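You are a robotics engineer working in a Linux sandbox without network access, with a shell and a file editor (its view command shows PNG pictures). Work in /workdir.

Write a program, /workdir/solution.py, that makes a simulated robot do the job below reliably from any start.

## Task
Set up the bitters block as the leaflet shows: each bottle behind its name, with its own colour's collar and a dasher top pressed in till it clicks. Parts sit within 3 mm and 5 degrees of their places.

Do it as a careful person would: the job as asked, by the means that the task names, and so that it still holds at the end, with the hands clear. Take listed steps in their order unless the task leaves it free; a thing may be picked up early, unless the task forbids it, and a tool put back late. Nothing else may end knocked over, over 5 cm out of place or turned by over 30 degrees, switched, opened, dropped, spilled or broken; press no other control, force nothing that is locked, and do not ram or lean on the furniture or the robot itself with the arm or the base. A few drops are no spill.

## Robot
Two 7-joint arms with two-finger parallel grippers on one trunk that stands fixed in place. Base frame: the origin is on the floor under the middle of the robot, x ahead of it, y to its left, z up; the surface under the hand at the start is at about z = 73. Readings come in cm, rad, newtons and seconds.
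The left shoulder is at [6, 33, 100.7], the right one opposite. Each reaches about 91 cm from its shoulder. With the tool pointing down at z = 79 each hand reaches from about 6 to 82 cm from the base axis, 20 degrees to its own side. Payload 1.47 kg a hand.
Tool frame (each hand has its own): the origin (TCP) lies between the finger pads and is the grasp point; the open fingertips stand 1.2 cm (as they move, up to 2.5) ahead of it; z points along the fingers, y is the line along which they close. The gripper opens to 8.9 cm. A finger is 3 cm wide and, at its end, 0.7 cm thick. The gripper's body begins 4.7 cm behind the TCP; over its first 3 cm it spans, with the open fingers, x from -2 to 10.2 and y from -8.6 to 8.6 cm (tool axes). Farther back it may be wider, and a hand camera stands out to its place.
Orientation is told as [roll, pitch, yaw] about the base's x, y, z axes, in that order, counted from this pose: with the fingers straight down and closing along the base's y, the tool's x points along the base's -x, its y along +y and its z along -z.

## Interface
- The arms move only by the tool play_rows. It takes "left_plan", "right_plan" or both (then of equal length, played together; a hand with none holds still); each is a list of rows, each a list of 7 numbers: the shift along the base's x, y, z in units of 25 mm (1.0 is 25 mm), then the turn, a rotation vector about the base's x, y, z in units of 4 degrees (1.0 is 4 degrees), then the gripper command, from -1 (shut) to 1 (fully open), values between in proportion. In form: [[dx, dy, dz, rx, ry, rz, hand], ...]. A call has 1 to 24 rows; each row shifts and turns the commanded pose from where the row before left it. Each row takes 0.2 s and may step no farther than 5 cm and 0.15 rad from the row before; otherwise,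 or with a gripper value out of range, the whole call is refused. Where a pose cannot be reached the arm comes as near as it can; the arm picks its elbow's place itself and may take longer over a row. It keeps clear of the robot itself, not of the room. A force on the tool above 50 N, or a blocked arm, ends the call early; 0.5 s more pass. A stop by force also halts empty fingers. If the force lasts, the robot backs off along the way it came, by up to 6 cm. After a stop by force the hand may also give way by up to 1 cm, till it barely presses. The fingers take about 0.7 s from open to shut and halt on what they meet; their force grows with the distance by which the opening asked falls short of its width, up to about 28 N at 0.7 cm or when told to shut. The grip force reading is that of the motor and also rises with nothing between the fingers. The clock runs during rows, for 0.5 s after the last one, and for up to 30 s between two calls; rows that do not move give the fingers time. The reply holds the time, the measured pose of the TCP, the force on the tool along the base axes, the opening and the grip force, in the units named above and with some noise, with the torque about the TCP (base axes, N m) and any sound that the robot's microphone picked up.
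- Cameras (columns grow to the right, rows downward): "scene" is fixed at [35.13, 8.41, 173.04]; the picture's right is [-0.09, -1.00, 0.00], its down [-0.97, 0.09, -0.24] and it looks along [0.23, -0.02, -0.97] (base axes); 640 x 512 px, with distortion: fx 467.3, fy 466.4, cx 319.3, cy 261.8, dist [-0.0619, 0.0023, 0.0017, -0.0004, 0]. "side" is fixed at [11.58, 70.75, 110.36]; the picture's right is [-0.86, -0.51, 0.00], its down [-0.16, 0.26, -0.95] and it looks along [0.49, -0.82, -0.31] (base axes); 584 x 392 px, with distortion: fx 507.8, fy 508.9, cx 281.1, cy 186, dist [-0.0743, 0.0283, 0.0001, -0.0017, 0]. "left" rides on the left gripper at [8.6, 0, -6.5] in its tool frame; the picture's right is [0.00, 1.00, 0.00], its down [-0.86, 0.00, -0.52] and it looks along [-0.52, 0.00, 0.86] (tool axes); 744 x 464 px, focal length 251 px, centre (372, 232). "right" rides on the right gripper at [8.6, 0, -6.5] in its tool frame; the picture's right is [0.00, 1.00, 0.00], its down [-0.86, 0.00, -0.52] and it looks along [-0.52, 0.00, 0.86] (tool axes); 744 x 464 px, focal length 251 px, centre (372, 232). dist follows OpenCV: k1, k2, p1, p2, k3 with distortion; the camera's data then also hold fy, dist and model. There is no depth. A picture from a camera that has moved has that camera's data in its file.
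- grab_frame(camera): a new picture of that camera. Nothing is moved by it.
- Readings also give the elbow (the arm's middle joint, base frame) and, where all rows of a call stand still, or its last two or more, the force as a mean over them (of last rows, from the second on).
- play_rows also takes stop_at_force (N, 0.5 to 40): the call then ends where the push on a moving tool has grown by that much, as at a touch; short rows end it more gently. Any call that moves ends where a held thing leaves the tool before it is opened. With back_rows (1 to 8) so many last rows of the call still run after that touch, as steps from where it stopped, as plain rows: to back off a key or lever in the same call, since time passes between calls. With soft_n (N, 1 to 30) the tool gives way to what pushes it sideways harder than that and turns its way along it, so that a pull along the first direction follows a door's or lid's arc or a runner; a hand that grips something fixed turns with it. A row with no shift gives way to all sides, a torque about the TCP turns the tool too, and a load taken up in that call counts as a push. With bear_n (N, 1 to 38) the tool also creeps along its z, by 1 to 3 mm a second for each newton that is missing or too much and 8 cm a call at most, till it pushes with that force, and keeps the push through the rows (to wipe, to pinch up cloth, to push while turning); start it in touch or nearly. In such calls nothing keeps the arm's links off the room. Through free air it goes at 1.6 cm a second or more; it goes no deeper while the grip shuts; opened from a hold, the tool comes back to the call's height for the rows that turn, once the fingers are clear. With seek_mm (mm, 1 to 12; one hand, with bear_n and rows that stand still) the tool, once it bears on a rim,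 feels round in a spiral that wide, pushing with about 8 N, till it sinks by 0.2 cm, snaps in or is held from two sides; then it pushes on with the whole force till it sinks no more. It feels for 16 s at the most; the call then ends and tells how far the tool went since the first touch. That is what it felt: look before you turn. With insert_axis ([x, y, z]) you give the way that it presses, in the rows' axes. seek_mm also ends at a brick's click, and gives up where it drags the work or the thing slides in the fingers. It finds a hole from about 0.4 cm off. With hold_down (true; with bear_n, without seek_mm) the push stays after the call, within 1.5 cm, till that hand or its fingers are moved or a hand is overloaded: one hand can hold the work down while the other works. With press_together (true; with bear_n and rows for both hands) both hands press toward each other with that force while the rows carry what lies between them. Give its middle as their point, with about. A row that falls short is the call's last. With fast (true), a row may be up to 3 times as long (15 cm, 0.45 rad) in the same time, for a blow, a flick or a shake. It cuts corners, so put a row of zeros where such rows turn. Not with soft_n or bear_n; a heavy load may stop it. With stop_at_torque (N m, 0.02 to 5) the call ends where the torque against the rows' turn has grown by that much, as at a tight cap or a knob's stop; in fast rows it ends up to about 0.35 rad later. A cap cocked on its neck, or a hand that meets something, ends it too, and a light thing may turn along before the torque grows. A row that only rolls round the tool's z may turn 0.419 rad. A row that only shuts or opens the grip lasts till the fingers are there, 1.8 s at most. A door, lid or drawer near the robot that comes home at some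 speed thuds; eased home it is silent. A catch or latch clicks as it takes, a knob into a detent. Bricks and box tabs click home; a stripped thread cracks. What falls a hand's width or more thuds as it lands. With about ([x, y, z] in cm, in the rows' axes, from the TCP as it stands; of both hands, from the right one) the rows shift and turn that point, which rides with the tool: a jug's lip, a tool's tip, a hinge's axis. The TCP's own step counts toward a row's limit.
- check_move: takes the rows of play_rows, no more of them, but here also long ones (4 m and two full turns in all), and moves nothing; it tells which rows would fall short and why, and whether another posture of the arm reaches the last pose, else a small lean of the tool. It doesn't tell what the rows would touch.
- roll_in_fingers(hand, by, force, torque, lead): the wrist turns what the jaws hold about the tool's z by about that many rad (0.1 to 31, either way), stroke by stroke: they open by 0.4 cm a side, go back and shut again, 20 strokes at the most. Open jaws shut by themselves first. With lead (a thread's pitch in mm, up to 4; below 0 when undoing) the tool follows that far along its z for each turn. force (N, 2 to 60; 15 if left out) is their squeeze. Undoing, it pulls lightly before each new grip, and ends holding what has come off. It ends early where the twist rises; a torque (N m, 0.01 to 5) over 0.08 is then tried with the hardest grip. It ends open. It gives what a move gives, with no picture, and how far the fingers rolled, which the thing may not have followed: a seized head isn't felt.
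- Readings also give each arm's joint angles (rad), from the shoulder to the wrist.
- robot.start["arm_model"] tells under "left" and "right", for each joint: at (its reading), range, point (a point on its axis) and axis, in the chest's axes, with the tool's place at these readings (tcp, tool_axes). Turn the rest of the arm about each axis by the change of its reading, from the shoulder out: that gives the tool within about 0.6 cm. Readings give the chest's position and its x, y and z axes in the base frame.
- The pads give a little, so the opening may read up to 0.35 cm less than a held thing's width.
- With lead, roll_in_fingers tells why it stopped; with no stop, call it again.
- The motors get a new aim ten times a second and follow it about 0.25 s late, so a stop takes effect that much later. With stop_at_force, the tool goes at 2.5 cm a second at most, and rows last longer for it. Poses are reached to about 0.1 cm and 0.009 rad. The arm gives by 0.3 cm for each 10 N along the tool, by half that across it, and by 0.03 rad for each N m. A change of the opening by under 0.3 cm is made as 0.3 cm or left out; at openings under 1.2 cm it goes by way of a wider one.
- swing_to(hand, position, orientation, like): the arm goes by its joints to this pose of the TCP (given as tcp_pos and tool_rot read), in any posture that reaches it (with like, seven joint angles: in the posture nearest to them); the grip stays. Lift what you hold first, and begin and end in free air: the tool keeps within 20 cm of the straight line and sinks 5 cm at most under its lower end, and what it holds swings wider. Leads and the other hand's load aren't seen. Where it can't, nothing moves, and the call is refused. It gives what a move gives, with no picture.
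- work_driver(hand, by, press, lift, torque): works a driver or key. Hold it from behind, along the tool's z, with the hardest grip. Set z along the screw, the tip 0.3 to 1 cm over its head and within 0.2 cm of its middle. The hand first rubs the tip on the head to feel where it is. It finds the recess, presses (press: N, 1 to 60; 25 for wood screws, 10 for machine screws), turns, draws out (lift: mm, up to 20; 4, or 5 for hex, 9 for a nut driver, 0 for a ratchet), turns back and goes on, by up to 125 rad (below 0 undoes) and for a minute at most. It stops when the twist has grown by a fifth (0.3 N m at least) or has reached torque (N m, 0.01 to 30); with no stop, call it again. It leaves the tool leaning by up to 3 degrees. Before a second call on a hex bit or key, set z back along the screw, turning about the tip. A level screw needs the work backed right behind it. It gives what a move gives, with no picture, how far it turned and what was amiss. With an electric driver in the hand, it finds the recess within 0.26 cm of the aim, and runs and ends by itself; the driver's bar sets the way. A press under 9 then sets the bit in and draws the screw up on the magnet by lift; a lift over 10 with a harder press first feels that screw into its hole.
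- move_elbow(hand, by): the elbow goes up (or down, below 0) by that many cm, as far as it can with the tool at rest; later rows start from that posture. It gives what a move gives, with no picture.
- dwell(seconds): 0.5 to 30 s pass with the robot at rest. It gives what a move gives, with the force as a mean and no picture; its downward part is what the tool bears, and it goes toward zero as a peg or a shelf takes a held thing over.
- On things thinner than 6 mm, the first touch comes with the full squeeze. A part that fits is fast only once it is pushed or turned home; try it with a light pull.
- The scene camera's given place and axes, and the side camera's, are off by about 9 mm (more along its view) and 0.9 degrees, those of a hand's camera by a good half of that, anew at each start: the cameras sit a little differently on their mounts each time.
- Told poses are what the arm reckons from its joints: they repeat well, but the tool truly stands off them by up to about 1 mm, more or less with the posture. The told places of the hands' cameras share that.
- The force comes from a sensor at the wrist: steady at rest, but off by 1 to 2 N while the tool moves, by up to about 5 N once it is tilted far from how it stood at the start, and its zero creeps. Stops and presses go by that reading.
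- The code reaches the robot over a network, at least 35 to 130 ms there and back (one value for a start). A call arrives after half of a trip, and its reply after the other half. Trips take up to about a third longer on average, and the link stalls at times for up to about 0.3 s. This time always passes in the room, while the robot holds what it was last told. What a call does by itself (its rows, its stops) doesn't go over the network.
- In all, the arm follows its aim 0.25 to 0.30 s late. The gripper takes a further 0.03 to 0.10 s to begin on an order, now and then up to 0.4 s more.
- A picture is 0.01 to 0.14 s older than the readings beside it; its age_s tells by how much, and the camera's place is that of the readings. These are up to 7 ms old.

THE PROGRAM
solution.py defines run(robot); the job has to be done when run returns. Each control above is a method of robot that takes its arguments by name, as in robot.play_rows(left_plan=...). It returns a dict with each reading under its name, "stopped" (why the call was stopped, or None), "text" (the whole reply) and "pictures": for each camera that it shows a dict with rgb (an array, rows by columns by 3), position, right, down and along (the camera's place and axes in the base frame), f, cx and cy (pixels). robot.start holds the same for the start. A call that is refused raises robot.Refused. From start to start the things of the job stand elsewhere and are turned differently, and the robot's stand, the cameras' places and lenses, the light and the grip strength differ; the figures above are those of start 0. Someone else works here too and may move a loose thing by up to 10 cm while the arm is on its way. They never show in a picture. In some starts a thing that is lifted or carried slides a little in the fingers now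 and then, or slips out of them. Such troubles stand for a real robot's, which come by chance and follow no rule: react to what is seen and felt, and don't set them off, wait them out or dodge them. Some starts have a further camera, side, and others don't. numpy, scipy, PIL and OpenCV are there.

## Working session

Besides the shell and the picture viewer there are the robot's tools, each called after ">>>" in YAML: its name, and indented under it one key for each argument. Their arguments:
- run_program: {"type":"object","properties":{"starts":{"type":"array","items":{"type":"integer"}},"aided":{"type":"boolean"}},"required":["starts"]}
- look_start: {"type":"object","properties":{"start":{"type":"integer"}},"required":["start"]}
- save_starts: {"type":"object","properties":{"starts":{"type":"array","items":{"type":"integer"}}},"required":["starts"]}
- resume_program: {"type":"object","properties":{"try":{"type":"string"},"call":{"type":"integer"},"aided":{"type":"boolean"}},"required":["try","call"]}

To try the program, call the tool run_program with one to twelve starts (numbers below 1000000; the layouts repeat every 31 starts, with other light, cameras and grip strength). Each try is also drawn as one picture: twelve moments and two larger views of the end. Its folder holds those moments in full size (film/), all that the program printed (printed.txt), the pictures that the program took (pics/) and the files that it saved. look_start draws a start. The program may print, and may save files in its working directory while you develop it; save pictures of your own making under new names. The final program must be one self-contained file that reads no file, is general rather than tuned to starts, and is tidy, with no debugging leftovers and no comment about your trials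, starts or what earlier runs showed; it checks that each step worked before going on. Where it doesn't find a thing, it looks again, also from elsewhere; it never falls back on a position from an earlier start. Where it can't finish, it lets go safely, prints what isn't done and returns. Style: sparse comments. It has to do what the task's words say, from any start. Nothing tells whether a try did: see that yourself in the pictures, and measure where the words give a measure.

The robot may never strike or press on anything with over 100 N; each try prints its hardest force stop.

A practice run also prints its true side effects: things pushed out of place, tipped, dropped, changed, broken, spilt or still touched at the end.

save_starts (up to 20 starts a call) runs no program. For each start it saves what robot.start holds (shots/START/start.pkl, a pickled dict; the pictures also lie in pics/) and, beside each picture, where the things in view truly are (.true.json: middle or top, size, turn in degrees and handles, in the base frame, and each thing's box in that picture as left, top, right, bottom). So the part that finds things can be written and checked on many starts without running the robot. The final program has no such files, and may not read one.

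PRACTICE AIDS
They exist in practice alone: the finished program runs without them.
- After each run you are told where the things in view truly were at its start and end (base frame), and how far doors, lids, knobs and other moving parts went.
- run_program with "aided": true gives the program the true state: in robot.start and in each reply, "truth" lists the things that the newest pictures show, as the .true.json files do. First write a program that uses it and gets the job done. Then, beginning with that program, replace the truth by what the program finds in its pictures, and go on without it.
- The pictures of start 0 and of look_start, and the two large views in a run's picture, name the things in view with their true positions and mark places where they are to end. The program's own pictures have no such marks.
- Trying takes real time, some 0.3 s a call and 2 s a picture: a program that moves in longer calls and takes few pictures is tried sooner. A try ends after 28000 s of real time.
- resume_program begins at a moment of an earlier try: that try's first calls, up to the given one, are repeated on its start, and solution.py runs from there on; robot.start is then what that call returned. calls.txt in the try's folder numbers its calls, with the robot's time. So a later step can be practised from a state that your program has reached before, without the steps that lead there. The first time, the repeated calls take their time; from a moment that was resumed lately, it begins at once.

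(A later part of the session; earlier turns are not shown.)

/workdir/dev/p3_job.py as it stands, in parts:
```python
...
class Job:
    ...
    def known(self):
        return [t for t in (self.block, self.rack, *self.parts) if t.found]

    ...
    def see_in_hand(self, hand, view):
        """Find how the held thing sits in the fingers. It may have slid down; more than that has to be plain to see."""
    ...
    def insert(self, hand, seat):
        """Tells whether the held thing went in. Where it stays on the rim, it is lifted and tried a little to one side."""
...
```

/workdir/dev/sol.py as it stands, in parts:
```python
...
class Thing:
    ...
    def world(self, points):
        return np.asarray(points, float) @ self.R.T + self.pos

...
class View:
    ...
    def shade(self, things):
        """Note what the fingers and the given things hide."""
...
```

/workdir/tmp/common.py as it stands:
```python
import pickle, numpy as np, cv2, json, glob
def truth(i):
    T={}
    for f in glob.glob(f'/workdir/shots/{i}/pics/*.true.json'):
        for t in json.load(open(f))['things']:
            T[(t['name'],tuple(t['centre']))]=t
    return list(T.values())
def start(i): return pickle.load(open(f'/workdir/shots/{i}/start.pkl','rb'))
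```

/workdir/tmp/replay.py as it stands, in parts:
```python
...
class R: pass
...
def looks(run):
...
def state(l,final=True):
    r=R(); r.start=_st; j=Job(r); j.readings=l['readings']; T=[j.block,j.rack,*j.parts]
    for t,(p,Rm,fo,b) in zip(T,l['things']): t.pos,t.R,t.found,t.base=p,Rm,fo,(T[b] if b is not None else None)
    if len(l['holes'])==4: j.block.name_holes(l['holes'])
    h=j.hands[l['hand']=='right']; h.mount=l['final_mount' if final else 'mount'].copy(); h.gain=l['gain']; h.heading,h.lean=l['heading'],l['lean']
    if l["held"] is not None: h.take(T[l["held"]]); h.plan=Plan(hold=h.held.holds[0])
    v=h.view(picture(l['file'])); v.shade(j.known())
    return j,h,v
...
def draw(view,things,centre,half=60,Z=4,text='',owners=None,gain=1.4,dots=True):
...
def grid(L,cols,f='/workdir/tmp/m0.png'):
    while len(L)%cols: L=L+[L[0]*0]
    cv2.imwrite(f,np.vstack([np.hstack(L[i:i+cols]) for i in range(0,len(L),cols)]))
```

```bash
cd /workdir && cat dev/p1_vision.py
```

```text
"""Set up the bitters block: bottles, then collars, then dasher tops. Lengths are in cm, angles in degrees."""
import copy
from contextlib import suppress
from itertools import cycle, product
from typing import NamedTuple

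import cv2
import numpy as np
from scipy.ndimage import gaussian_filter1d, maximum_filter1d
from scipy.optimize import linear_sum_assignment
from scipy.spatial import cKDTree
from scipy.spatial.transform import Rotation

TABLE = 73.0
UP = np.array([0, 0, 1.0])
COLOURS = ('red', 'orange', 'green', 'blue')
BENCH = (24, 92, -56, 56)

BLOCK_TOP, HOLE_FLOOR = 4.0, 1.4
HOLES = np.array([1.5, .5, -.5, -1.5]) * 7.4
RACK_TOP, RACK_FLOOR = 2.0, 0.6
SOCKETS = np.array([1.5, .5, -.5, -1.5]) * 4.8
LEDGE, MOUTH, CORK, CAP = 8.6, 11.4, 1.4, 2.55
BOTTLE = [(2.05, 0), (2.25, .25), (2.25, 3.3), (2.25, 5.9), (2.15, 6.45), (1.35, 8.35), (1.33, LEDGE), (1.02, LEDGE),
          (1.02, 11.33)]
TOP = [(.56, 0), (.68, .35), (.68, CORK), (1.25, CORK), (1.25, 2.4), (1.1, CAP), (.42, CAP), (.22, 4.2)]

WOOD = np.array([.41, .328, .262], np.float32)
# Chroma seen from the wood's: direction, onset, half width, fall-off beside it, full strength.
HUES = {'red': (-29, .04, .012, 3.2, .12), 'orange': (-12, .05, .018, 3.5, .09), 'green': (131, .04, .025, 2., .1),
        'blue': (199, .11, .03, 2.5, .07), 'cork': (-7, .02, .015, 2., .035)}


class Trouble(Exception):
    """A step did not go as it should."""


class Lost(Trouble):
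    """A thing cannot be found or reached."""


# ---------------------------------------------------------------- shapes

def rot(vector):
    return Rotation.from_rotvec(vector).as_matrix()


def turned(yaw, tilt=0):
    return Rotation.from_euler('yz', [tilt, yaw], degrees=True).as_matrix()


def ahead(heading):
    return np.array([np.cos(np.radians(heading)), np.sin(np.radians(heading)), 0])


def circle(r, z, x=0, y=0, n=40):
    a = np.arange(n) * 2 * np.pi / n
    return np.c_[x + r * np.cos(a), y + r * np.sin(a), np.full(n, z)]


def rect(x0, x1, y0, y1, z, n=10):
    c = np.array([[x0, y0, z], [x1, y0, z], [x1, y1, z], [x0, y1, z], [x0, y0, z]], float)
    return np.vstack([np.linspace(a, b, n, endpoint=False) for a, b in zip(c, c[1:])])


def lathe(profile):
    return np.array([circle(r, z) for r, z in profile])


def finger_tip(opening):
    """How far the fingertips stand ahead of the TCP."""
    return np.sqrt(30.25 - (opening / 2 - .9) ** 2) - 3.0


class Part:
    """A stack of convex rings whose outline shows in a picture, and what sets it off there."""

    def __init__(self, rings, look, bore=None, keep=None):
        self.rings, self.look, self.bore, self.keep = np.array(rings), look, bore, keep
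        steps = [np.linspace(a, b, 8) for a, b in zip(self.rings, self.rings[1:])] or [self.rings]
        self.skin = np.vstack(steps + ([] if bore is None else [bore])).reshape(-1, 3)


class Thing:
    """solids: (half x, half y, radius, bottom, top). probes: (points, look, weight). lying: (tilt, height).
    lookalike: how much of its outline an empty seat may seem to show."""
    parts, solids, probes = (), (), ()

    def __init__(self, colour=None):
        self.colour, self.pos, self.R = colour, np.zeros(3), np.eye(3)
        self.found, self.base = False, None

    def __str__(self):
        return ' '.join(filter(None, (self.colour, type(self).__name__.lower())))

    def world(self, points):
        return np.asarray(points, float) @ self.R.T + self.pos

    def at(self, pos, R):
        other = copy.copy(self)
        other.pos, other.R = np.array(pos, float), R
        return other

    @property
    def tilt(self):
        return np.degrees(np.arccos(np.clip(self.R[2, 2], -1, 1)))

    @property
    def lies(self):
        return self.tilt > 15

    @property
    def azimuth(self):
        return np.degrees(np.arctan2(self.R[1, 2], self.R[0, 2]))

    def moved_from(self, other):
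        axis = [(0, 0, 0), (0, 0, 4)]
        return np.linalg.norm(self.world(axis) - other.world(axis), axis=1).max() > 1

    def distance(self, points):
        p = (points - self.pos) @ self.R
        out = []
        for hx, hy, r, z0, z1 in self.solids:
            side = np.linalg.norm(np.maximum(np.abs(p[..., :2]) - (hx, hy), 0), axis=-1) - r
            end = np.maximum(z0 - p[..., 2], p[..., 2] - z1)
            out.append(np.hypot(np.maximum(side, 0), np.maximum(end, 0)) + np.minimum(np.maximum(side, end), 0))
        return np.min(out, 0)

    def corners(self, solids=None):
        """Points round the ends of its solids."""
        return self.world(np.vstack([circle(r, z, n=16) if r else rect(-hx, hx, -hy, hy, z, 1)
                                     for hx, hy, r, *ends in solids or self.solids for z in ends]))


class Block(Thing):
    solids = [(4.2, 15.5, 0, 0, BLOCK_TOP)]
    probes = [(np.array([(-3.3, y + d, BLOCK_TOP) for y in HOLES for d in (-1.3, 0, 1.3)]), 'colour', 1),
              (np.array([(-3.3, y, BLOCK_TOP) for y in np.arange(-2, 3) * 7.4]), 'colour', -1)]

    def __init__(self):
        super().__init__()
        self.name_holes(['colour'] * 4)

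    def name_holes(self, colours):
        self.holes = dict(zip(colours, HOLES))
        self.parts = [Part([rect(-3.9, -2.72, y - 2, y + 2, BLOCK_TOP)], c) for c, y in zip(colours, HOLES)]
        self.parts += [Part([circle(2.42, BLOCK_TOP, 0, y)], 'dark') for y in HOLES]


class Rack(Thing):
    solids = [(2, 9.5, 0, 0, RACK_TOP)]
    parts = [Part([rect(-2, 2, -9.5, 9.5, RACK_TOP, 30)], 'light')]
    probes = [(np.array([(x, y, RACK_TOP) for y in (0, 4.8, -4.8, 9, -9) for x in (0, -1.4, 1.4)]), 'white', 1),
              (rect(-3.4, 3.4, -10.8, 10.8, RACK_TOP, 4), 'white', -1)]


class Leaflet(Thing):
    """The room taken by the leaflet, which leans back behind the block."""
    solids = [(15, 21, 0, -20, 30)]

    def stand_behind(self, block):
        self.R = turned(0, 27)
        self.pos = block.pos + (13, 0, 0) + self.R @ (15, 0, 0)


class Hold(NamedTuple):
    """A way to grip a thing: its width there, the opening to come with, and how far up its axis the fingers end."""
    width: float
    opening: float
    lowest: float


class Bottle(Thing):
    solids = [(0, 0, 2.25, 0, 7), (0, 0, 1.7, 7, LEDGE), (0, 0, 1.03, LEDGE, 10.3), (0, 0, 1.03, 10.3, MOUTH)]
    holds, middle = [Hold(2.04, 4.2, 9), Hold(4.5, 5.8, 2.5)], 10.2
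    lying, lookalike = [(90, 2.25), (78, 2.2), (62, 2)], .33
    upper = [Part(lathe(BOTTLE[2:]), 'any', keep=lambda p: p[:, 2] > 3.6), Part([circle(.75, MOUTH)], 'dark'),
             Part([circle(*BOTTLE[-1])], 'any')]

    def __init__(self, colour):
        super().__init__(colour)
        self.whole = [Part(lathe(BOTTLE), colour)]
        body = [circle(r, z, n=6) for r, z in ((0, 6.5), (1.6, 1.5), (1.7, 5.6), (.8, 8), (.5, 9.5), (.5, 10.8))]
        self.probes = [(np.vstack(body), colour, 1), (np.vstack([circle(3.4, z, n=8) for z in (1, 5.5, 10)]), colour, -.6)]

    @property
    def parts(self):
        return self.upper if self.base else self.whole


class Collar(Thing):
    solids = [(0, 0, 1.56, 0, 1.3)]
    holds, middle = [Hold(3.08, 4.5, .2)], .65
    lying, lookalike = [(90, 1.55), (50, 1.2), (22, .6)], .42

    def __init__(self, colour):
        super().__init__(colour)
        wall, bore = (lathe([(r, 0), (r, 1.3)]) for r in (1.55, 1.14))
        self.whole, self.upper = [Part(wall, colour, bore)], [Part(wall, f'bright {colour}')]
        self.probes = [(circle(1.35, .9, n=12), colour, 1), (circle(2.3, .65, n=12), colour, -.8),
                       (circle(.2, .65, n=3), colour, -.3)]

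    @property
    def parts(self):
        return self.upper if self.base else self.whole


class Top(Thing):
    solids = [(0, 0, .68, 0, CORK), (0, 0, 1.25, CORK, CAP), (0, 0, .4, CAP, 4.2)]
    holds, middle = [Hold(2.48, 3.7, CORK + .12), Hold(.7, 2, CAP + .25)], 1.9
    lying, lookalike = [(67, .51), (90, 1.25)], .38
    crown = [Part(lathe(TOP[3:6]), 'any'), Part([circle(1.1, CAP)], 'any'), Part(lathe(TOP[6:]), 'any')]
    whole = [Part(lathe(TOP[3:6]), 'any'), Part(lathe(TOP[:3]), 'cork', keep=lambda p: p[:, 2] < 1.1),
             Part(lathe(TOP[6:]), 'steel', keep=lambda p: p[:, 2] > 2.8)]
    face = np.vstack([circle(.6, CAP, n=8), circle(.95, CAP, n=8)])
    end_on = [(face, 'steel', 1), (circle(1.2, CAP, n=16), 'edge', 1), (circle(2.2, CAP, n=12), 'edge', -.3)]
    side_on = [(np.vstack([circle(.25, z, n=3) for z in (.3, .7)]), 'cork', 1),
               (np.array([(0, 0, z) for z in (1.8, 2.2, 3, 3.3, 3.6, 3.9)]), 'steel', 1),
               (np.vstack([circle(2, z, n=6) for z in (-.3, 2, 4.4)]), 'cork', -.7),
               (np.vstack([circle(2.2, z, n=6) for z in (2, 4.4)]), 'steel', -.7)]

    @property
    def parts(self):
        return self.whole if self.lies else self.crown

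    @property
    def probes(self):
        return self.side_on if self.lies else self.end_on


class Fingers(Thing):
    def __init__(self, view):
        super().__init__()
        tip, y = finger_tip(view.opening), view.opening / 2
        self.pos, self.R = view.tool_pos + view.tool_R @ (.07, .03, -.15), view.tool_R

        def straight_edges(p):
            return (p[:, 2] > tip - 1.9) & ((p[:, 2] < tip - .35) | (np.abs(p[:, 0]) < 1.1))
        self.parts = [Part([rect(-1.5, 1.5, s * y, s * (y + .66), z) for z in (tip, tip - 2.3)], 'finger',
                           keep=straight_edges) for s in (1, -1)]


# ---------------------------------------------------------------- pictures

def strength(rgb, look):
    """About 0 on the bench, 1 or more on what has that look."""
    total = rgb.sum(-1)
    if look == 'colour':
        return np.max([strength(rgb, c) for c in COLOURS], 0)
    if look.startswith('bright '):
        return np.maximum(strength(rgb, look.split()[1]), 0) * total / 250
    if look == 'edge':
        return cv2.morphologyEx(rgb, cv2.MORPH_GRADIENT, np.ones((7, 7))).max(-1) / 40
    if look == 'light':
        return total / 250
    if look == 'dark':
        return -total / 120
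    if look == 'finger':
        return -rgb[..., 0] / 50
    if look == 'steel':
        return (rgb[..., 2] - .72 * rgb[..., 0]) / 14
    if look == 'white':
        return np.minimum((rgb[..., 2] - .68 * rgb[..., 0]) / 12, (rgb.min(-1) - 80) / 30)
    r, g = ((rgb[..., k] - WOOD[k] * total) / (total + 15) for k in (0, 1))
    angle, onset, half, fall, full = HUES[look]
    c, s = np.cos(np.radians(angle)), np.sin(np.radians(angle))
    return np.maximum(r * c + g * s - onset - fall * np.maximum(np.abs(g * c - r * s) - half, 0), -onset) / full


class View:
    """A picture of a hand's camera. mount is the camera's offset from its told place, shared by its views."""
    PLACE = np.array([8.62, 0, -6.53])
    AXES = turned(0, -31.15) @ turned(90)

    def __init__(self, picture, mount, opening, gain=None):
        self.told_pos = np.array(picture['position'], float)
        self.told_R = np.c_[picture['right'], picture['down'], picture['along']]
        self.tool_R = self.told_R @ self.AXES.T
        self.tool_pos = self.told_pos - self.tool_R @ self.PLACE
        self.f, self.centre = picture['f'], np.array([picture['cx'], picture['cy']])
        self.mount, self.opening, self.maps = mount, opening, {}
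        self.img = picture['rgb'].astype(np.float32)
        self.size = np.array(self.img.shape[1::-1])
        self.place_camera()
        self.shade([])
        self.gain = self.white_balance() if gain is None else gain
        self.img *= self.gain

    def place_camera(self, shift=0):
        self.pos = self.told_pos + self.told_R @ self.mount[:3] + shift
        self.R = self.told_R @ rot(self.mount[3:])

    def white_balance(self):
        wood = np.array([(x, y, TABLE) for x in range(34, 62) for y in range(-22, 26)], float)
        pixel, seen = self.pixels(wood)
        rgb = self.img[pixel][seen] + 1
        gain = WOOD / np.median(rgb / rgb.sum(1, keepdims=True), 0)
        return (gain * 300 / np.median((rgb * gain).sum(1))).astype(np.float32)

    def project(self, points):
        p = (points - self.pos) @ self.R
        return p[..., :2] / np.maximum(p[..., 2:], .5) * self.f + self.centre, p[..., 2]

    def pixels(self, points, owner=None):
        """Where the points show, and whether nothing known hides them."""
        uv, depth = self.project(points)
        inside = ((uv > 4) & (uv < self.size - 5)).all(-1)
        uv = np.clip(np.round(uv), 0, self.size - 1).astype(int)
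        pixel = uv[..., 1], uv[..., 0]
        return pixel, inside & ((self.depth[pixel] > depth - .5) | (self.owner[pixel] == self.numbers.get(owner, -1)))

    def shade(self, things):
        """Note what the fingers and the given things hide."""
        tip, y = finger_tip(self.opening), self.opening / 2
        self.numbers = {t: n + 2 for n, t in enumerate(things)} | {'fingers': 1}
        hulls = []
        for s in (1, -1):
            for box in ([rect(-1.55, 1.55, s * y, s * (y + .75), tip), rect(-1.6, 1.6, s * y, s * (y + 1.8), tip - 4)],
                        [rect(-2, 2, s * y, s * (y + 3.8), tip - 4.2), rect(-2, 2, s, s * 9, -6)]):
                hulls.append((0., 1, self.project(np.vstack(box) @ self.tool_R.T + self.tool_pos)[0]))
        for thing in things:
            for solid in thing.solids:
                uv, depth = self.project(thing.corners([solid]))
                if depth.min() > 1:
                    hulls.append((depth.mean() if solid[2] else depth.max(), self.numbers[thing], uv))
        self.depth = np.full(self.img.shape[:2], 1e3, np.float32)
        self.owner = np.zeros(self.img.shape[:2], np.uint8)
        for depth, number, uv in sorted(hulls, key=lambda h: -h[0]):
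            hull = cv2.convexHull(np.int32(np.round(uv)))
            for canvas, value in ((self.depth, float(depth)), (self.owner, number)):
                cv2.fillConvexPoly(canvas, hull, value)
                cv2.polylines(canvas, [hull], True, value, 3)

    def map(self, look):
        if look not in self.maps:
            self.maps[look] = np.clip(strength(cv2.GaussianBlur(self.img, (0, 0), .8), look), 0, 1).astype(np.float16)
        return self.maps[look]

    def sample(self, uv):
        uv = uv.astype(np.float32)
        return cv2.remap(self.img, uv[..., 0], uv[..., 1], cv2.INTER_LINEAR, borderMode=cv2.BORDER_REPLICATE)

    def outline(self, thing, part, owner, fine=4):
        """The part's visible outline: pixels, outward normals and the points in space."""
        uv, depth = self.project(thing.world(part.rings))
        low, high = np.maximum(uv.min((0, 1)) - 2, -5), np.minimum(uv.max((0, 1)) + 2, self.size + 5)
        if depth.min() < 2 or (high - low).min() < 4:
            return None
        mask = np.zeros(np.int32((high - low) * fine)[::-1], np.uint8)

        def fill(points, value):
            corners = np.int32(np.round((points.reshape(-1, 2) - low) * fine * 16))
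            cv2.fillConvexPoly(mask, cv2.convexHull(corners), value, shift=4)
        for k in range(max(len(uv) - 1, 1)):
            fill(uv[k:k + 2], 1)
        if part.bore is not None:
            ends = [cv2.convexHull(np.float32(p)) for p in self.project(thing.world(part.bore))[0]]
            area, through = cv2.intersectConvexConvex(*ends)
            if area > 20:
                fill(through, 0)
        found = [np.zeros((0, 4))]
        for c in cv2.findContours(mask, cv2.RETR_LIST, cv2.CHAIN_APPROX_NONE)[0]:
            c = gaussian_filter1d(c[:, 0].astype(float), 2, axis=0, mode='wrap')
            along = np.roll(c, -5, 0) - np.roll(c, 5, 0)
            length = np.linalg.norm(along, axis=1)
            k = np.arange(0, len(c), max(6, len(c) // 120))
            k = k[length[k] > 9.3]
            found.append(np.c_[c[k] / fine + low, along[k, ::-1] * (-1, 1) / length[k, None]])
        uv, normal = np.hsplit(np.vstack(found), 2)
        skin, depth = self.project(thing.world(part.skin))
        near = cKDTree(skin).query(uv)[1]
        points = np.c_[(uv - self.centre) / self.f, np.ones(len(uv))] * depth[near, None] @ self.R.T + self.pos
        ok = self.pixels(points, owner)[1]
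        if part.keep:
            ok &= part.keep(part.skin[near])
        return (uv[ok], normal[ok], points[ok]) if ok.sum() >= 3 else None

    def edges(self, uv, normal, look, reach):
        """How far out along each normal the edge lies, and how clear it is (0 to 1)."""
        t = np.arange(-reach - 3, reach + 3.01, .5)
        beside = normal[:, ::-1] * (1, -1)
        profile = sum(self.sample((uv + s * beside)[:, None] + t[:, None] * normal[:, None]) for s in (-.8, 0, .8)) / 3
        slope = gaussian_filter1d(profile, 1.4, axis=1, order=1, mode='nearest')
        if look == 'any':
            step = 9 * np.linalg.norm(slope, axis=2) / (profile.mean(2) + 30)
        else:
            step = -6 * gaussian_filter1d(np.minimum(strength(profile, look), 4), 1.8, axis=1, order=1, mode='nearest')
        peaks = step[:, 6:-6] * (step[:, 6:-6] >= np.maximum(step[:, 5:-7], step[:, 7:-5]))
        best = np.argmax(peaks * np.exp(-.5 * (t[6:-6] / reach) ** 2), 1)
        row = np.arange(len(uv))
        window = best[:, None] + np.arange(3, 10)
        jump = profile[row, best + 9] - profile[row, best + 3]
        weight = np.maximum(np.einsum('nwc,nc->nw', slope[row[:, None], window], jump), 0) ** 2 + 1e-6
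        return (weight * t[window]).sum(1) / weight.sum(1), np.clip((peaks[row, best] - .12) / .3, 0, 1)


def equations(view, thing, owner, reach):
    """Edge offsets, their clearness, and their derivatives by the thing's pose and by the camera's mount."""
    out = [np.zeros((0, 14))]
    for part in thing.parts:
        outline = view.outline(thing, part, owner)
        if outline:
            uv, normal, points = outline
            p = (points - view.pos) @ view.R
            g = np.c_[normal, -(normal * p[:, :2]).sum(1) / p[:, 2]] * (view.f / p[:, 2:])
            gw = g @ view.R.T
            offset, clear = view.edges(uv, normal, part.look, reach)
            out.append(np.c_[offset, clear, gw, np.cross(points - thing.pos, gw), -g, -np.cross(p, g)])
    out = np.vstack(out)
    return out[:, 0], out[:, 1], out[:, 2:8], out[:, 8:]


def robust_step(J, offset, clear, sigma, so_far, reach):
    step = np.zeros(len(sigma))
    for scale in (reach, reach / 2, reach / 3, max(reach / 4, .5)):
        w = .5 * clear / (1 + ((offset - J @ step) / scale) ** 2)
        step = np.linalg.solve(J.T @ (J * w[:, None]) + np.diag(sigma ** -2), J.T @ (w * offset) - so_far / sigma ** 2)
    return step


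ON_TABLE = (2, 2, 0, 0, 0, 0)
TURNING = (2, 2, 0, 0, 0, .3)
SEATED = (.08, .08, 0, 0, 0, 0)
TILTING = (2, 2, 0, .12, .12, .3)
LOOSE = (2, 2, .6, .12, .12, .3)


def fit(views, thing, sigma, owner=None, axes=np.eye(3), reaches=(6, 4, 2.5, 2)):
    """Lay the thing's outline on the edges in the views. sigma: its freedom along and about the axes (cm, rad).

    Returns the moved copy and the share of its outline that lies on an edge."""
    sigma = np.array(sigma, float)
    basis, sigma = np.kron(np.eye(2), axes)[:, sigma > 0], sigma[sigma > 0]
    total, owner = np.zeros(len(sigma)), owner or thing
    for reach in reaches:
        offset, clear, J = (np.concatenate(a) for a in zip(*(equations(v, thing, owner, reach)[:3] for v in views)))
        if len(offset) < 12:
            return thing, 0.
        step = robust_step(J @ basis, offset, clear, sigma, total, reach)
        total += step
        move = basis @ step
        thing = thing.at(thing.pos + move[:3], rot(move[3:]) @ thing.R)
    slack = np.maximum(.06 * np.linalg.norm(J[:, :3], axis=1), 1)
    return thing, float(np.mean(clear * (np.abs(offset - J @ move) < slack)))


def calibrate(views, things, reaches):
    """Find how the camera sits on its mount, from its own fingers and from things seen in several views.

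    Returns the share of their outlines that lies on an edge."""
    first = 6 + 3 * len(views)
    sigma = np.r_[np.repeat([.6, .01], 3), np.full(first - 6, .04), np.tile([2, 2, .1, 1e-4, 1e-4, .2], len(things))]
    mount, total = views[0].mount, np.zeros(len(sigma))
    total[:6] = mount
    for reach in reaches:
        rows = []
        for j, view in enumerate(views):
            view.place_camera(total[6 + 3 * j:9 + 3 * j])
            for i, thing in enumerate([*things, Fingers(view)]):
                offset, clear, by_pose, by_mount = equations(view, thing, thing if thing.solids else 'fingers', reach)
                J = np.zeros((len(offset), len(sigma)))
                J[:, :6] = by_mount
                if thing.solids:
                    J[:, 6 + 3 * j:9 + 3 * j] = -by_pose[:, :3]
                    J[:, first + 6 * i:first + 6 * i + 6] = by_pose
                rows.append((J, offset, clear * (.3 if things and not thing.solids else 1)))
        J, offset, clear = (np.concatenate(a) for a in zip(*rows))
        step = robust_step(J, offset, clear, sigma, total, reach)
        total += step
        mount[:] = total[:6]
        for thing, move in zip(things, step[first:].reshape(-1, 6)):
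            thing.pos, thing.R = thing.pos + move[:3], rot(move[3:]) @ thing.R
    for j, view in enumerate(views):
        view.place_camera(total[6 + 3 * j:9 + 3 * j])
    return np.mean(clear * (np.abs(offset - J @ step) < 1))


def calibrate_roughly(views):
    """From the fingers alone, whose edges are alike enough to need many beginnings."""
    mount, trials = views[0].mount, []
    for start in product((-.7, 0, .7), repeat=3):
        mount[:] = *start, 0, 0, 0
        trials.append((calibrate(views[1:3], [], (14, 10, 6, 3, 2)), tuple(mount)))
    mount[:] = max(trials)[1]
    calibrate(views, [], (3, 2))


def shown(views, points, look, owner, least=.5):
    """How much of that look the views show at each set of points, each taken as seen least times or more."""
    total = number = 0
    for view in views:
        pixel, seen = view.pixels(points, owner)
        total, number = total + (view.map(look)[pixel] * seen).sum(-1, float), number + seen.sum(-1)
    return total / np.maximum(number, least * points.shape[-2])


def candidates(views, thing, tilt, height, turns, area, count, owner, free=None, step=.4):
    """Likely poses of the thing with that tilt and its origin at that height, from the colours at its probes."""
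    thing = thing.at(thing.pos, turned(0, tilt))
    (first, *_), look, _ = thing.probes[0]
    x, y = np.meshgrid(np.arange(area[0], area[1], step), np.arange(area[2], area[3], step))
    spots = np.c_[x.ravel(), y.ravel(), np.full(x.size, height + thing.R[2] @ first)]
    spots, hits = spots[shown(views, spots[:, None], look, owner, 1) > .2], []
    for R in (turned(a, tilt) for a in turns):
        pos, score = spots - R @ first, np.ones(len(spots))
        for probes, look, weight in thing.probes:
            points = pos[:, None] + probes @ R.T
            if weight > 0:
                score = np.minimum(score, shown(views, points, look, owner, .8 * min(len(views), 2)))
            else:
                score += weight * shown(views, points, look, owner, .7)
            pos, score = pos[score > .22], score[score > .22]
        score *= free(pos, R) if free and len(pos) else 1
        hits += [(score[k], thing.at(pos[k], R)) for k in np.argsort(-score)[:60] if score[k] > 0]
    best = []
    for _, hit in sorted(hits, key=lambda h: -h[0]):
        if len(best) < count and all(np.linalg.norm(hit.pos - b.pos) > 1.2 for b in best):
            best.append(hit)
    return best
```

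```bash
cd /workdir && cat dev/log.py; cat tmp/seg.sh; cat tmp/replay.py; ls runs/019_start100; cat runs/019_start100/printed.txt
```

```text
# ---- development logging
import time as _time
np.set_printoptions(precision=2, suppress=True, linewidth=220, legacy='1.25')
_f = open('log.txt', 'w')
_S = {'truth': [], 'job': None, 'n': 0}
def log(*a):
    j = _S['job']
    print('%6.1f' % (j.readings['clock'] if j else 0), *a, file=_f, flush=True)
def _true(t):
    nm = {Block: 'bitters block', Rack: 'dasher drying rack', Bottle: f'{t.colour} dasher bottle', Collar: f'{t.colour} collar', Top: 'dasher top'}[type(t)]
    mid = t.world([0, 0, {Block: 2, Rack: 1, Bottle: 5.7, Collar: .65, Top: 2.1}[type(t)]])
    c = [x for x in _S['truth'] if x['name'] == nm]
    if not c: return ''
    x = min(c, key=lambda x: np.linalg.norm(mid - x['centre']))
    return 'err %s tilt %.0f/%s' % (mid - x['centre'], t.tilt, x['tilt'])
class _Robot:
    def __init__(s, r): s.r = r; s.start = r.start; s.Refused = r.Refused
    def __getattr__(s, k):
        def call(**kw):
            _S['n'] += 1
            try: out = getattr(s.r, k)(**kw)
            except s.Refused as e:
                log('REFUSED', k, e); raise
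            if out.get('truth') is not None and out.get('pictures'): _S['truth'] = out['truth']
            if k == 'grab_frame': pass
            elif k == 'check_move': log('  #%d check' % _S['n'], out['text'][:300])
            else:
                h = kw.get('hand') or ('left' if 'left_plan' in kw else 'right')
                extra = {a: str(b).replace('stopped in ', '').replace('the force on the tool changed by as much as was asked', 'touch').split(';')[0][:90] for a, b in out.items() if not a.startswith(('left_', 'right_', 'chest', 'stopped in', 'stops so')) and 'joints allow' not in a and a not in ('text', 'clock', 'pictures', 'truth') and b}
                log('  #%d %s' % (_S['n'], k[:4]), h[0], len(kw.get(h + '_plan', [])), {a: b for a, b in kw.items() if 'plan' not in a and k != 'swing_to'} or '', np.array(out[h + '_tcp_pos']), 'F', np.array(out[h + '_contact_force']), 'w', out[h + '_width'], 'j', np.round(out[h + '_joint angles'], 1), extra or '')
            return out
        return call
def _wrap(cls, name, before=None, after=None):
    f = getattr(cls, name)
    def g(*a, **k):
        if before: log(before(*a, **k))
        t0 = _time.time()
        try: r = f(*a, **k)
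        except Trouble as e:
            log('TROUBLE', name, e); raise
        if after: log(after(r, *a, **k), '(%.1fs)' % (_time.time() - t0))
        return r
    setattr(cls, name, g)
_fit = fit
def fit(*a, **k):
    r = _fit(*a, **k); _S.setdefault('q', []).append(round(r[1], 2)); return r
def _q():
    q = _S.pop('q', []); return sorted(q)[::-1][:4], len(q)
_wrap(Job, 'sighting', after=lambda r, s, t, *a, **k: f' sight {t} {r[0]:.2f} {r[1].pos if r[1] else None} {r[1] and r[1].base} q {_q()} {_true(r[1]) if r[1] else ""}')
_wrap(Job, 'low_way', after=lambda r, s, h, g: f' way z {[round(p.pos[2]) for p in r[::3]]} via {r[12].pos[:2]} lean {r[12].lean:.0f}')
_wrap(Job, 'see_in_hand', after=lambda r, s, h, v: f' in hand {h.in_hand.pos} axis {h.in_hand.R[:, 2]} q {_q()} {_true(h.held)}')
_wrap(Job, 'plan', after=lambda r, s, t, seat: f'PLAN {t} to {seat.base} tilt {seat.tilt}: {r.cost:.1f} {r.hand and r.hand.name} w {r.hold and r.hold.width} heading {r.heading:.0f} slant {r.slant:.0f}')
_wrap(Job, 'pick', after=lambda r, s, t, p: f' picked {r} {p.hand.in_hand.pos if r else ""}')
_wrap(Job, 'lower', after=lambda r, s, h, seat: f' lowered {r:.2f} {h.held.pos - seat.pos} heading {h.heading:.0f} lean {h.lean:.0f}')
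_wrap(Job, 'press', after=lambda r, s, t: f' pressed {r}')
_wrap(Job, 'survey', after=lambda r, s, h: f'SURVEY {h.name} {h.mount[:3]} {np.degrees(h.mount[3:])}')
_wrap(Job, 'search', before=lambda s, t: f'SEARCH {t}')
_wrap(Job, 'attempt')
_wrap(Job, 'insert', after=lambda r, s, h, seat: f' inserted {r}')
import pickle as _pk
_looks = open('looks.pkl', 'wb')
_look = Hand.look
def _l(h):
    v = _look(h); j = h.job; _S['k'] = _S.get('k', -1) + 1
    things = [j.block, j.rack, *j.parts]
    def st(t): return (t.pos.copy(), t.R.copy(), t.found, things.index(t.base) if t.base else None)
    _pk.dump(dict(k=_S['k'], n=_S['n'], hand=h.name, mount=h.mount.copy(), gain=h.gain, readings={a: b for a, b in j.readings.items() if a not in ('pictures', 'truth', 'arm_model')},
                  things=[st(t) for t in things], holes=list(j.block.holes), held=things.index(h.held) if h.held else None, truth=_S['truth'], heading=h.heading, lean=h.lean), _looks); _looks.flush()
    log('  look k=%d' % _S['k']); return v
Hand.look = _l
_init = Job.__init__
def _i(s, r): _init(s, r); _S['job'] = s
Job.__init__ = _i
_run = run
def run(robot):
    try: _run(_Robot(robot))
    except Exception:
        import traceback; log(traceback.format_exc()); raise
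#!/bin/bash
# seg.sh RUN_startS t0 t1 regex-of-sights
awk -v a=$2 -v b=$3 '$1>=a && $1<=b' /workdir/runs/$1/log.txt | awk -v r="$4" '!/ way z/ && (!/ sight / || $0 ~ r)' | sed -E "s/ j \[[^]]*\]//; s/, .insert_axis.: \[[^]]*\]//; s/\{'stopped': 'row [0-9]+ \(\w+ hand\): touch'\}/T/; s/\{'stop_at_force': ([0-9]+)\}/s\1/; s/ \([0-9.]+s\)$//; s/the \w+ tool went since the first touch/went/; s/  +/ /g" | cut -c1-170
import sys; sys.path.insert(0,'/workdir/dev')
import sol; from sol import *; import pickle,glob,json,time
from common import start
np.set_printoptions(precision=2,suppress=True,linewidth=200,legacy='1.25')
class R: pass
_st=start(0)
def looks(run):
    d='/workdir/runs/'+run; L=[]
    with open(d+'/looks.pkl','rb') as f:
        while True:
            try: L.append(pickle.load(f))
            except EOFError: break
    F=[f for f in sorted(glob.glob(d+'/pics/*.png'),key=lambda f:int(f.split('/')[-1].split('_')[0])) if not f.split('/')[-1].startswith('000')]
    for l,f in zip(L,F): l['file']=f; assert l['hand'] in f
    for h in ('left','right'):
        m=[l for l in L if l['hand']==h]
        for l in m: l['final_mount']=m[-1]['mount']
    return L
def picture(f):
    p=json.load(open(f[:-3]+'json')); p['rgb']=cv2.imread(f)[:,:,::-1]; return p
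def state(l,final=True):
    r=R(); r.start=_st; j=Job(r); j.readings=l['readings']; T=[j.block,j.rack,*j.parts]
    for t,(p,Rm,fo,b) in zip(T,l['things']): t.pos,t.R,t.found,t.base=p,Rm,fo,(T[b] if b is not None else None)
    if len(l['holes'])==4: j.block.name_holes(l['holes'])
    h=j.hands[l['hand']=='right']; h.mount=l['final_mount' if final else 'mount'].copy(); h.gain=l['gain']; h.heading,h.lean=l['heading'],l['lean']
    if l["held"] is not None: h.take(T[l["held"]]); h.plan=Plan(hold=h.held.holds[0])
    v=h.view(picture(l['file'])); v.shade(j.known())
    return j,h,v
def true(l,t):
    nm={Block:'bitters block',Rack:'dasher drying rack',Bottle:f'{t.colour} dasher bottle',Collar:f'{t.colour} collar',Top:'dasher top'}[type(t)]
    mid=t.world([0,0,{Block:2,Rack:1,Bottle:5.7,Collar:.65,Top:2.1}[type(t)]])
    c=[x for x in l['truth'] if x['name']==nm]
    if not c: return np.full(3,np.nan)
    x=min(c,key=lambda x:np.linalg.norm(mid-x['centre'])); return mid-x['centre']
def draw(view,things,centre,half=60,Z=4,text='',owners=None,gain=1.4,dots=True):
    im=np.clip(view.img*gain,0,255).astype(np.uint8)[:,:,::-1]
    lo=np.round(view.project(np.array(centre,float))[0]-half)
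    out=cv2.warpAffine(im,np.array([[Z,0,-lo[0]*Z],[0,Z,-lo[1]*Z]],float),(int(2*half*Z),)*2,flags=cv2.INTER_CUBIC)
    for th,ow in zip(things,owners or things):
        for part in th.parts:
            o=view.outline(th,part,ow)
            if o is None or not dots: continue
            off,cl=view.edges(o[0],o[1],part.look,2.5)
            for p,n,f,c in zip(o[0],o[1],off,cl):
                cv2.circle(out,tuple(np.int32((p-lo)*Z)),1,(255,255,0) if c>.5 and abs(f)<1 else (255,0,255),-1)
    out=np.ascontiguousarray(out[::-1,::-1]); cv2.putText(out,text,(4,16),0,.5,(0,255,255),1); return out
def grid(L,cols,f='/workdir/tmp/m0.png'):
    while len(L)%cols: L=L+[L[0]*0]
    cv2.imwrite(f,np.vstack([np.hstack(L[i:i+cols]) for i in range(0,len(L),cols)]))
calls.txt
film
film.png
log.txt
looks.pkl
pics
printed.txt
solution.py
Trouble: the orange bottle did not go in.
Trouble: the orange bottle did not go in.
Trouble: the orange bottle did not go in.
Trouble: the orange collar is not in the fingers.
The bitters block is set up.
```

```bash
cd /workdir && bash tmp/seg.sh 019_start100 92 135 "orange bottle|block"
```

```text
 92.8 look k=13
 92.8 sight block 0.32 [64.32 -5.24 73. ] None q ([0.62], 1) 
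 92.8 sight red bottle 0.39 [59.9 4.8 74.4] block q ([0.64], 1) 
 92.8 PLAN orange bottle to block tilt 0: 0.6 left w 2.04 heading 15 slant 20
 92.8 #44 play r 17 [ 48.03 -42.08 102.02] F [ 0.2 -0.3 0. ] w 4.17 
 97.6 #45 play l 12 [69.8 20.3 90.86] F [ 0.2 -0.1 0.1] w 4.17 
 100.8 look k=14
 100.8 sight orange bottle 0.52 [69.66 20.55 73. ] None q ([0.82], 1) 
 100.8 sight orange bottle 0.51 [69.66 20.55 73. ] None q ([0.81], 1) 
 100.8 #47 play l 2 [69.7 20.51 88.33] F [ 0.3 -0.5 0.1] w 4.17 
 102.0 look k=15
 102.0 sight orange bottle 0.42 [69.66 20.5 73. ] None q ([0.72], 1) 
 102.0 sight orange bottle 0.42 [69.66 20.5 73. ] None q ([0.72], 1) 
 102.0 #49 play l 7 s4 [69.68 20.55 84.82] F [ 0.1 -0.4 0.1] w 4.17 
 104.1 #50 play l 1 [69.68 20.56 84.82] F [ 0.1 -0.4 0.2] w 2.04 
 105.3 picked True [-4.1 0. 11.09]
 105.3 #51 play l 22 [62.79 -1.94 90.16] F [ 0. -0.5 -0.7] w 2.04 
 110.9 look k=16
 110.9 in hand [-3.64 0.02 10.84] axis [ 0.33 -0.01 -0.94] q ([0.83, 0.81, 0.8, 0.79], 15) 
 110.9 sight block 0.55 [64.24 -5.14 73. ] None q ([0.85], 1) 
 110.9 #53 play l 2 [62.7 -1.58 89.48] F [ 0.2 -0.3 -0.6] w 2.01 
 112.2 #54 play l 1 [62.56 -1.6 89.44] F [ 0.1 -0.2 -0.5] w 2.01 
 113.0 #55 play l 1 [62.57 -1.6 89.45] F [ 0.3 -0.2 -0.5] w 2.01 
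 113.8 #56 play l 20 s5 [62.65 -1.56 88.79] F [ 0.5 -0.6 0.4] w 2.01 T
 115.7 lowered 2.96 [0.06 0.02 2.96] heading -45 lean 20
 115.7 #57 play l 8 {'bear_n': 8} [62.7 -1.64 88.78] F [-0.1 -0.4 7.4] w 2.01 
 117.9 #58 play l 17 s5 [62.72 -1.65 88.75] F [ 0.1 -1.4 0.6] w 2.01 T
 119.4 lowered 2.92 [ 0.17 -0.08 2.92] heading -45 lean 20
 119.4 #59 play l 1 [62.7 -1.48 89.41] F [ 0.5 -0.2 0.1] w 2.01 
 120.3 #60 play l 1 [62.46 -1.51 89.39] F [ 0.3 -0.1 -0.5] w 2.01 
 121.1 #61 play l 1 [62.46 -1.41 89.35] F [ 0.2 -0.3 -0.7] w 2.01 
 121.9 #62 play l 20 s5 [62.48 -1.44 88.78] F [ 0.5 -0.4 0.8] w 2.01 T
 123.8 lowered 2.95 [-0.17 0.16 2.95] heading -45 lean 19
 123.8 #63 play l 8 {'bear_n': 8} [62.52 -1.49 88.77] F [-1.1 0.1 6.7] w 2.01 
 126.0 #64 play l 17 s5 [62.54 -1.55 88.75] F [ 0.6 -1. 1. ] w 2.01 T
 127.5 lowered 2.92 [0.02 0.05 2.92] heading -45 lean 20
 127.5 #65 play l 1 [62.48 -1.44 89.38] F [ 0.2 -0.5 -0.5] w 2.01 
 128.3 #66 play l 1 [62.78 -1.77 89.41] F [ 0. -0.3 -0.5] w 2.01 
 129.1 #67 play l 20 s5 [62.74 -1.8 88.68] F [-0.1 -0.7 0.9] w 2.01 T
 131.0 lowered 2.85 [ 0.15 -0.19 2.85] heading -45 lean 20
 131.0 #68 play l 8 {'bear_n': 8} [62.75 -1.84 88.67] F [-1.5 -0.6 7.1] w 2.01 
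 133.2 #69 play l 17 s5 [62.81 -1.85 88.68] F [ 0.7 -0.9 1.3] w 2.01 T
 134.7 lowered 2.85 [ 0.27 -0.27 2.85] heading -45 lean 20
 134.7 #70 play l 1 [62.79 -1.72 89.29] F [ 0.3 -0.4 -0.7] w 2.01 
```

```bash
cd /workdir && bash tmp/seg.sh 019_start100 135 330 "orange bottle|block" | grep -v "#" 
```

```text
 138.9 lowered 2.95 [0.1 0.23 2.95] heading -45 lean 20
 142.5 lowered 2.95 [0.15 0.18 2.95] heading -45 lean 19
 147.0 lowered 2.87 [ 0. -0.28 2.87] heading -45 lean 20
 150.6 lowered 2.85 [ 0.16 -0.41 2.85] heading -45 lean 20
 154.8 lowered 2.92 [-0.26 -0.07 2.92] heading -45 lean 20
 158.5 lowered 2.88 [-0.19 -0.12 2.88] heading -45 lean 20
 162.9 lowered 2.88 [ 0.25 -0.04 2.88] heading -45 lean 20
 166.6 lowered 2.85 [ 0.27 -0.11 2.85] heading -45 lean 20
 167.4 inserted False
 167.4 TROUBLE attempt the orange bottle did not go in
 172.3 look k=17
 172.3 in hand [-3.78 0.01 11.23] axis [ 0.33 -0.01 -0.94] q ([0.88, 0.86, 0.82, 0.62], 15) 
 172.3 sight block 0.42 [64.26 -5.08 73. ] None q ([0.72], 1) 
 175.7 lowered 2.56 [-0.02 -0.06 2.56] heading 0 lean 19
 179.3 lowered 2.55 [ 0.04 -0.08 2.55] heading 0 lean 20
 184.5 lowered 2.56 [-0.24 -0.08 2.56] heading 0 lean 20
 188.0 lowered 2.56 [-0.22 -0.1 2.56] heading -0 lean 19
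 191.8 lowered 2.49 [ 0.26 -0.02 2.49] heading 0 lean 19
 195.3 lowered 2.47 [ 0.31 -0.05 2.47] heading -0 lean 19
 200.3 lowered 2.57 [-0.02 0.19 2.57] heading 0 lean 19
 203.9 lowered 2.56 [0.06 0.18 2.56] heading 0 lean 19
 208.3 lowered 2.46 [ 0.24 -0.21 2.46] heading 0 lean 19
 211.8 lowered 2.45 [ 0.31 -0.19 2.45] heading 0 lean 19
 215.3 lowered 2.51 [-0.04 -0.2 2.51] heading 0 lean 19
 218.8 lowered 2.49 [ 0.02 -0.14 2.49] heading -0 lean 19
 223.3 lowered 2.52 [0.16 0.23 2.52] heading 0 lean 19
 226.9 lowered 2.48 [0.26 0.21 2.48] heading 0 lean 19
 227.7 inserted False
 227.7 TROUBLE attempt the orange bottle did not go in
 234.2 look k=18
 234.2 in hand [-3.84 0.01 11.39] axis [ 0.33 -0.01 -0.94] q ([0.46, 0.46, 0.43, 0.42], 15) 
 234.2 sight block 0.56 [64.2 -5.14 73. ] None q ([0.86], 1) 
 239.4 lowered 2.34 [-0.03 -0.08 2.34] heading -90 lean 19
 242.8 lowered 2.32 [ 0.04 -0.1 2.32] heading -90 lean 19
 248.1 lowered 2.41 [0.02 0.27 2.41] heading -90 lean 20
 251.6 lowered 2.41 [0.03 0.25 2.41] heading -91 lean 20
 256.1 lowered 2.26 [ 0.05 -0.36 2.26] heading -90 lean 19
 259.7 lowered 2.25 [ 0.05 -0.44 2.25] heading -90 lean 19
 263.8 lowered 2.34 [0.22 0.03 2.34] heading -90 lean 19
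 267.3 lowered 2.32 [ 0.19 -0.09 2.32] heading -90 lean 19
 272.6 lowered 2.29 [-0.23 -0.18 2.29] heading -90 lean 20
 276.1 lowered 2.29 [-0.19 -0.19 2.29] heading -90 lean 20
 281.2 lowered 2.40 [-0.1 0.24 2.4 ] heading -90 lean 20
 284.8 lowered 2.40 [-0.11 0.18 2.4 ] heading -90 lean 20
 289.1 lowered 2.30 [ 0.24 -0.17 2.3 ] heading -90 lean 19
 292.7 lowered 2.26 [ 0.23 -0.25 2.26] heading -90 lean 19
 293.5 inserted False
 293.5 TROUBLE attempt the orange bottle did not go in
 302.4 look k=19
 302.4 in hand [-3.83 0.01 11.37] axis [ 0.33 -0.01 -0.94] q ([0.39, 0.3, 0.29, 0.29], 15) 
 307.2 lowered -0.04 [ 0.02 -0.03 -0.04] heading 30 lean 20
 307.2 inserted True
 309.4 look k=20
 309.4 sight orange bottle 0.22 [49.11 15.35 73. ] None q ([0.75, 0.69, 0.47, 0.21], 11) 
 309.4 PLAN orange bottle to block tilt 0: 0.7 right w 2.04 heading 75 slant 20
 318.0 look k=21
 318.0 sight orange bottle 0.57 [49.22 15.11 73. ] None q ([0.87], 1) 
 318.0 sight orange bottle 0.58 [49.22 15.11 73. ] None q ([0.88], 1) 
 319.2 look k=22
 319.2 sight orange bottle 0.46 [49.22 15.09 73. ] None q ([0.76], 1) 
 319.2 sight orange bottle 0.46 [49.22 15.09 73. ] None q ([0.76], 1) 
 322.5 picked True [-4.03 0. 11.13]
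 328.5 look k=23
 328.5 in hand [-4.08 -0. 11.27] axis [ 0.34 -0. -0.94] q ([0.83, 0.82, 0.67, 0.67], 15) 
 328.5 sight block 0.46 [64.28 -5.21 73. ] None q ([0.76], 1) 
```

```bash
cd /workdir && cat > tmp/a1.py <<'E'
import sys; sys.path.insert(0,'/workdir/tmp')
from replay import *
L=looks('019_start100')
out=[]
for k in (16,17,18,23):
    l=L[k]; j,h,v=state(l); j.see_in_hand(h,v); v.shade(j.known())
    print(k,h.in_hand.pos,h.in_hand.R[:,2],h.held.tilt, h.pos, h.heading,h.lean)
    out.append(draw(v,[h.held,j.block],h.held.world([0,0,7]),half=130,Z=2.5,text=str(k)))
grid(out,2)
E
python tmp/a1.py
```

```text
16 [-3.64  0.02 10.84] [ 0.33 -0.01 -0.94] 0.5857118351112215 [62.79 -1.94 90.16] -45.04736359603854 19.99624427400694
17 [-3.78  0.01 11.23] [ 0.33 -0.01 -0.94] 0.7536113440221877 [62.56 -1.78 89.79] 0.034092043923095616 19.42327819699761
18 [-3.84  0.01 11.39] [ 0.33 -0.01 -0.94] 0.8472439237319901 [62.81 -1.53 90.16] -89.77957646306115 19.82435653101932
23 [-4.08 -0.   11.27] [ 0.34 -0.   -0.94] 0.15722114939624682 [62.67 -1.74 90.16] 60.26971573198526 20.110822983212426
```

View /workdir/tmp/m0.png

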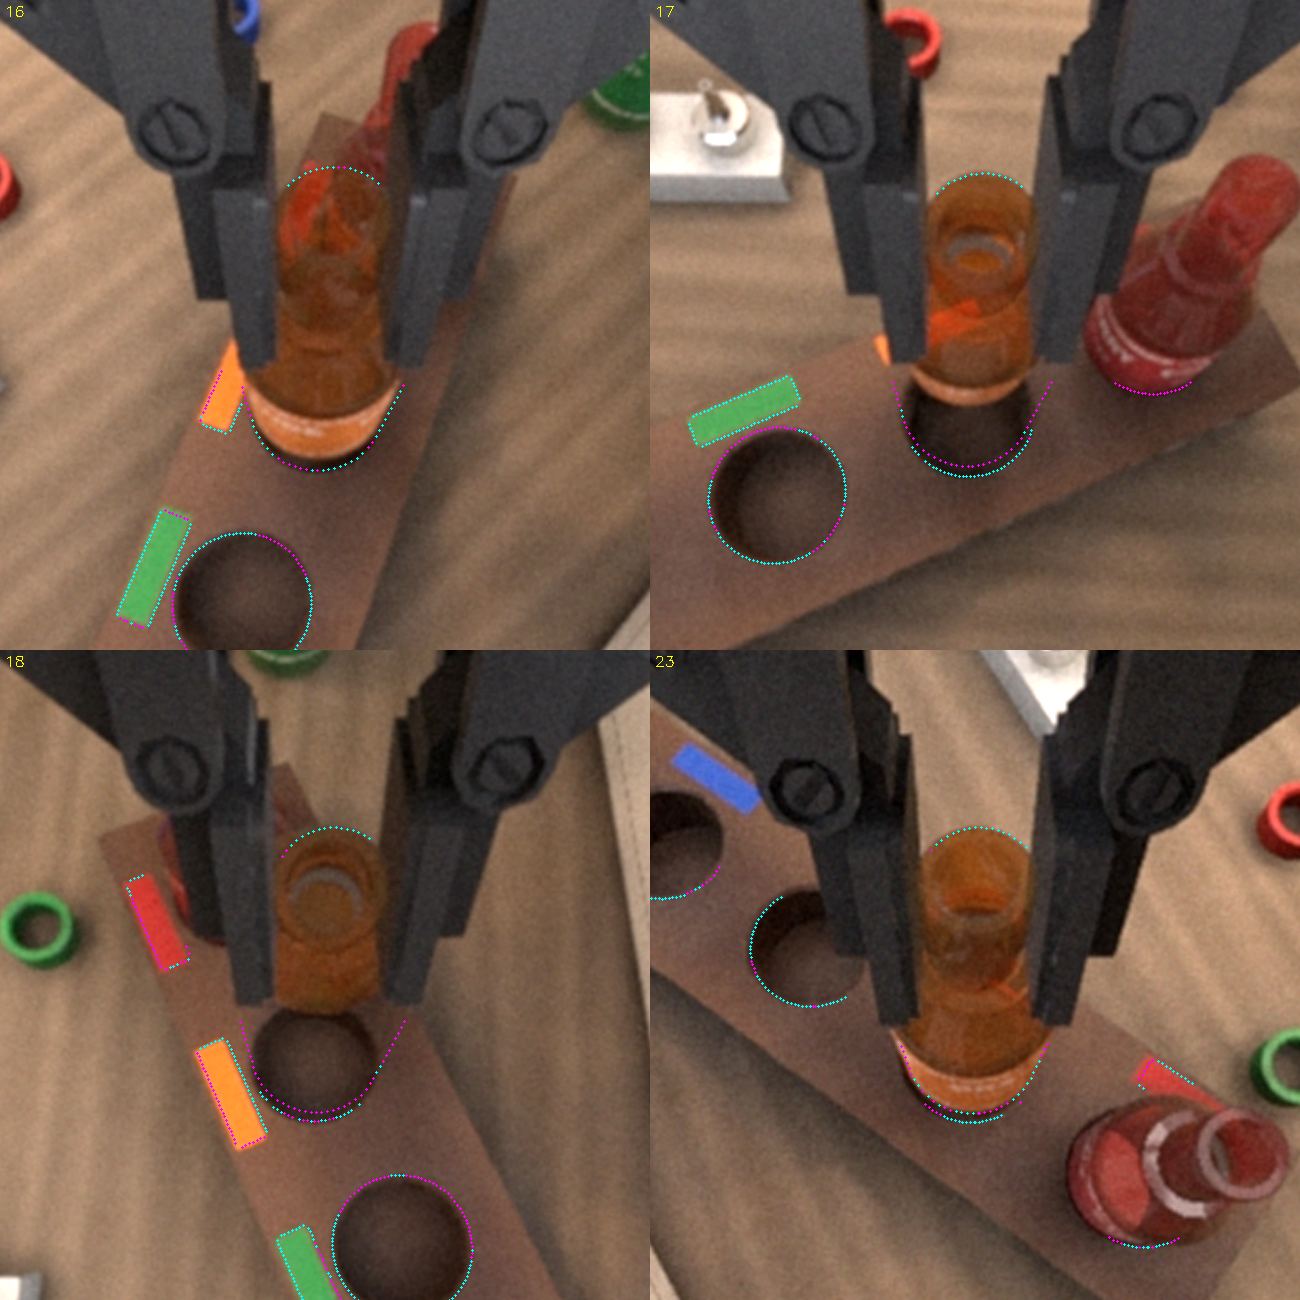

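```bash
cd /workdir && ls runs | sed 's/_start.*//' | uniq -c; for r in $(ls runs | sed 's/_start.*//' | uniq); do f=$(ls -d runs/${r}_* | head -1); if [ -f $f/looks.pkl ]; then echo -n "$r: "; grep -c "err \[" $f/log.txt; fi; done; cat tmp/miss.py; python tmp/miss.py 019
```

```text
      1 003
      1 004
      1 005
      1 006
      1 007
      1 008
      6 009
      2 010
      4 011
      1 012
      4 013
     12 014
     12 015
     12 016
      8 017
     12 018
     12 019
011: 111
013: 161
014: 160
015: 321
016: 231
017: 325
018: 0
019: 0
import glob,re,sys,collections
D=collections.defaultdict(list); N=collections.Counter()
for p in sys.argv[1:]:
  for f in sorted(glob.glob(f'/workdir/runs/{p}_*/log.txt')):
    kind=None; cur=None
    for line in open(f):
        m=re.search(r'PLAN \w+ (\w+) to',line)
        if m: kind=m.group(1)
        if 'in hand' in line: cur=[]; D[kind].append(cur)
        m=re.search(r'lowered (-?[\d.]+)',line)
        if m and cur is not None: cur.append(float(m.group(1)))
for k,v in D.items():
    v=[x for x in v if x]; print(k,len(v),'misses',sum(len(x)>1 for x in v))
    print('  ',' '.join('>'.join('%.2f'%g for g in x) for x in sorted(v) if len(x)>1))
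    import numpy as np; print('   clean',np.percentile([x[0] for x in v if len(x)==1],[0,2,10,50,90,98,100]).round(2))
bottle 52 misses 12
   2.08>-0.13 2.10>-0.14 2.11>-0.08 2.19>2.01>2.20>-0.11 2.20>-0.12 2.21>-0.04 2.22>0.03 2.23>0.03 2.28>-0.02 2.34>2.32>2.41>2.41>2.26>2.25>2.34>2.32>2.29>2.29>2.40>2.40>2.30>2.26 2.56>2.55>2.56>2.56>2.49>2.47>2.57>2.56>2.46>2.45>2.51>2.49>2.52>2.48 2.96>2.92>2.95>2.92>2.85>2.85>2.95>2.95>2.87>2.85>2.92>2.88>2.88>2.85
   clean [-0.18 -0.17 -0.12 -0.01  0.07  0.11  0.13]
collar 48 misses 2
   0.71>0.72 2.71>-0.03
   clean [-0.31 -0.26 -0.16 -0.01  0.09  0.16  0.18]
top 49 misses 4
   0.51>0.52 1.15>1.14>-0.11 1.34>1.33>0.07 1.36>1.36>0.09
   clean [-0.09 -0.02  0.03  0.16  0.29  0.39  0.41]
```

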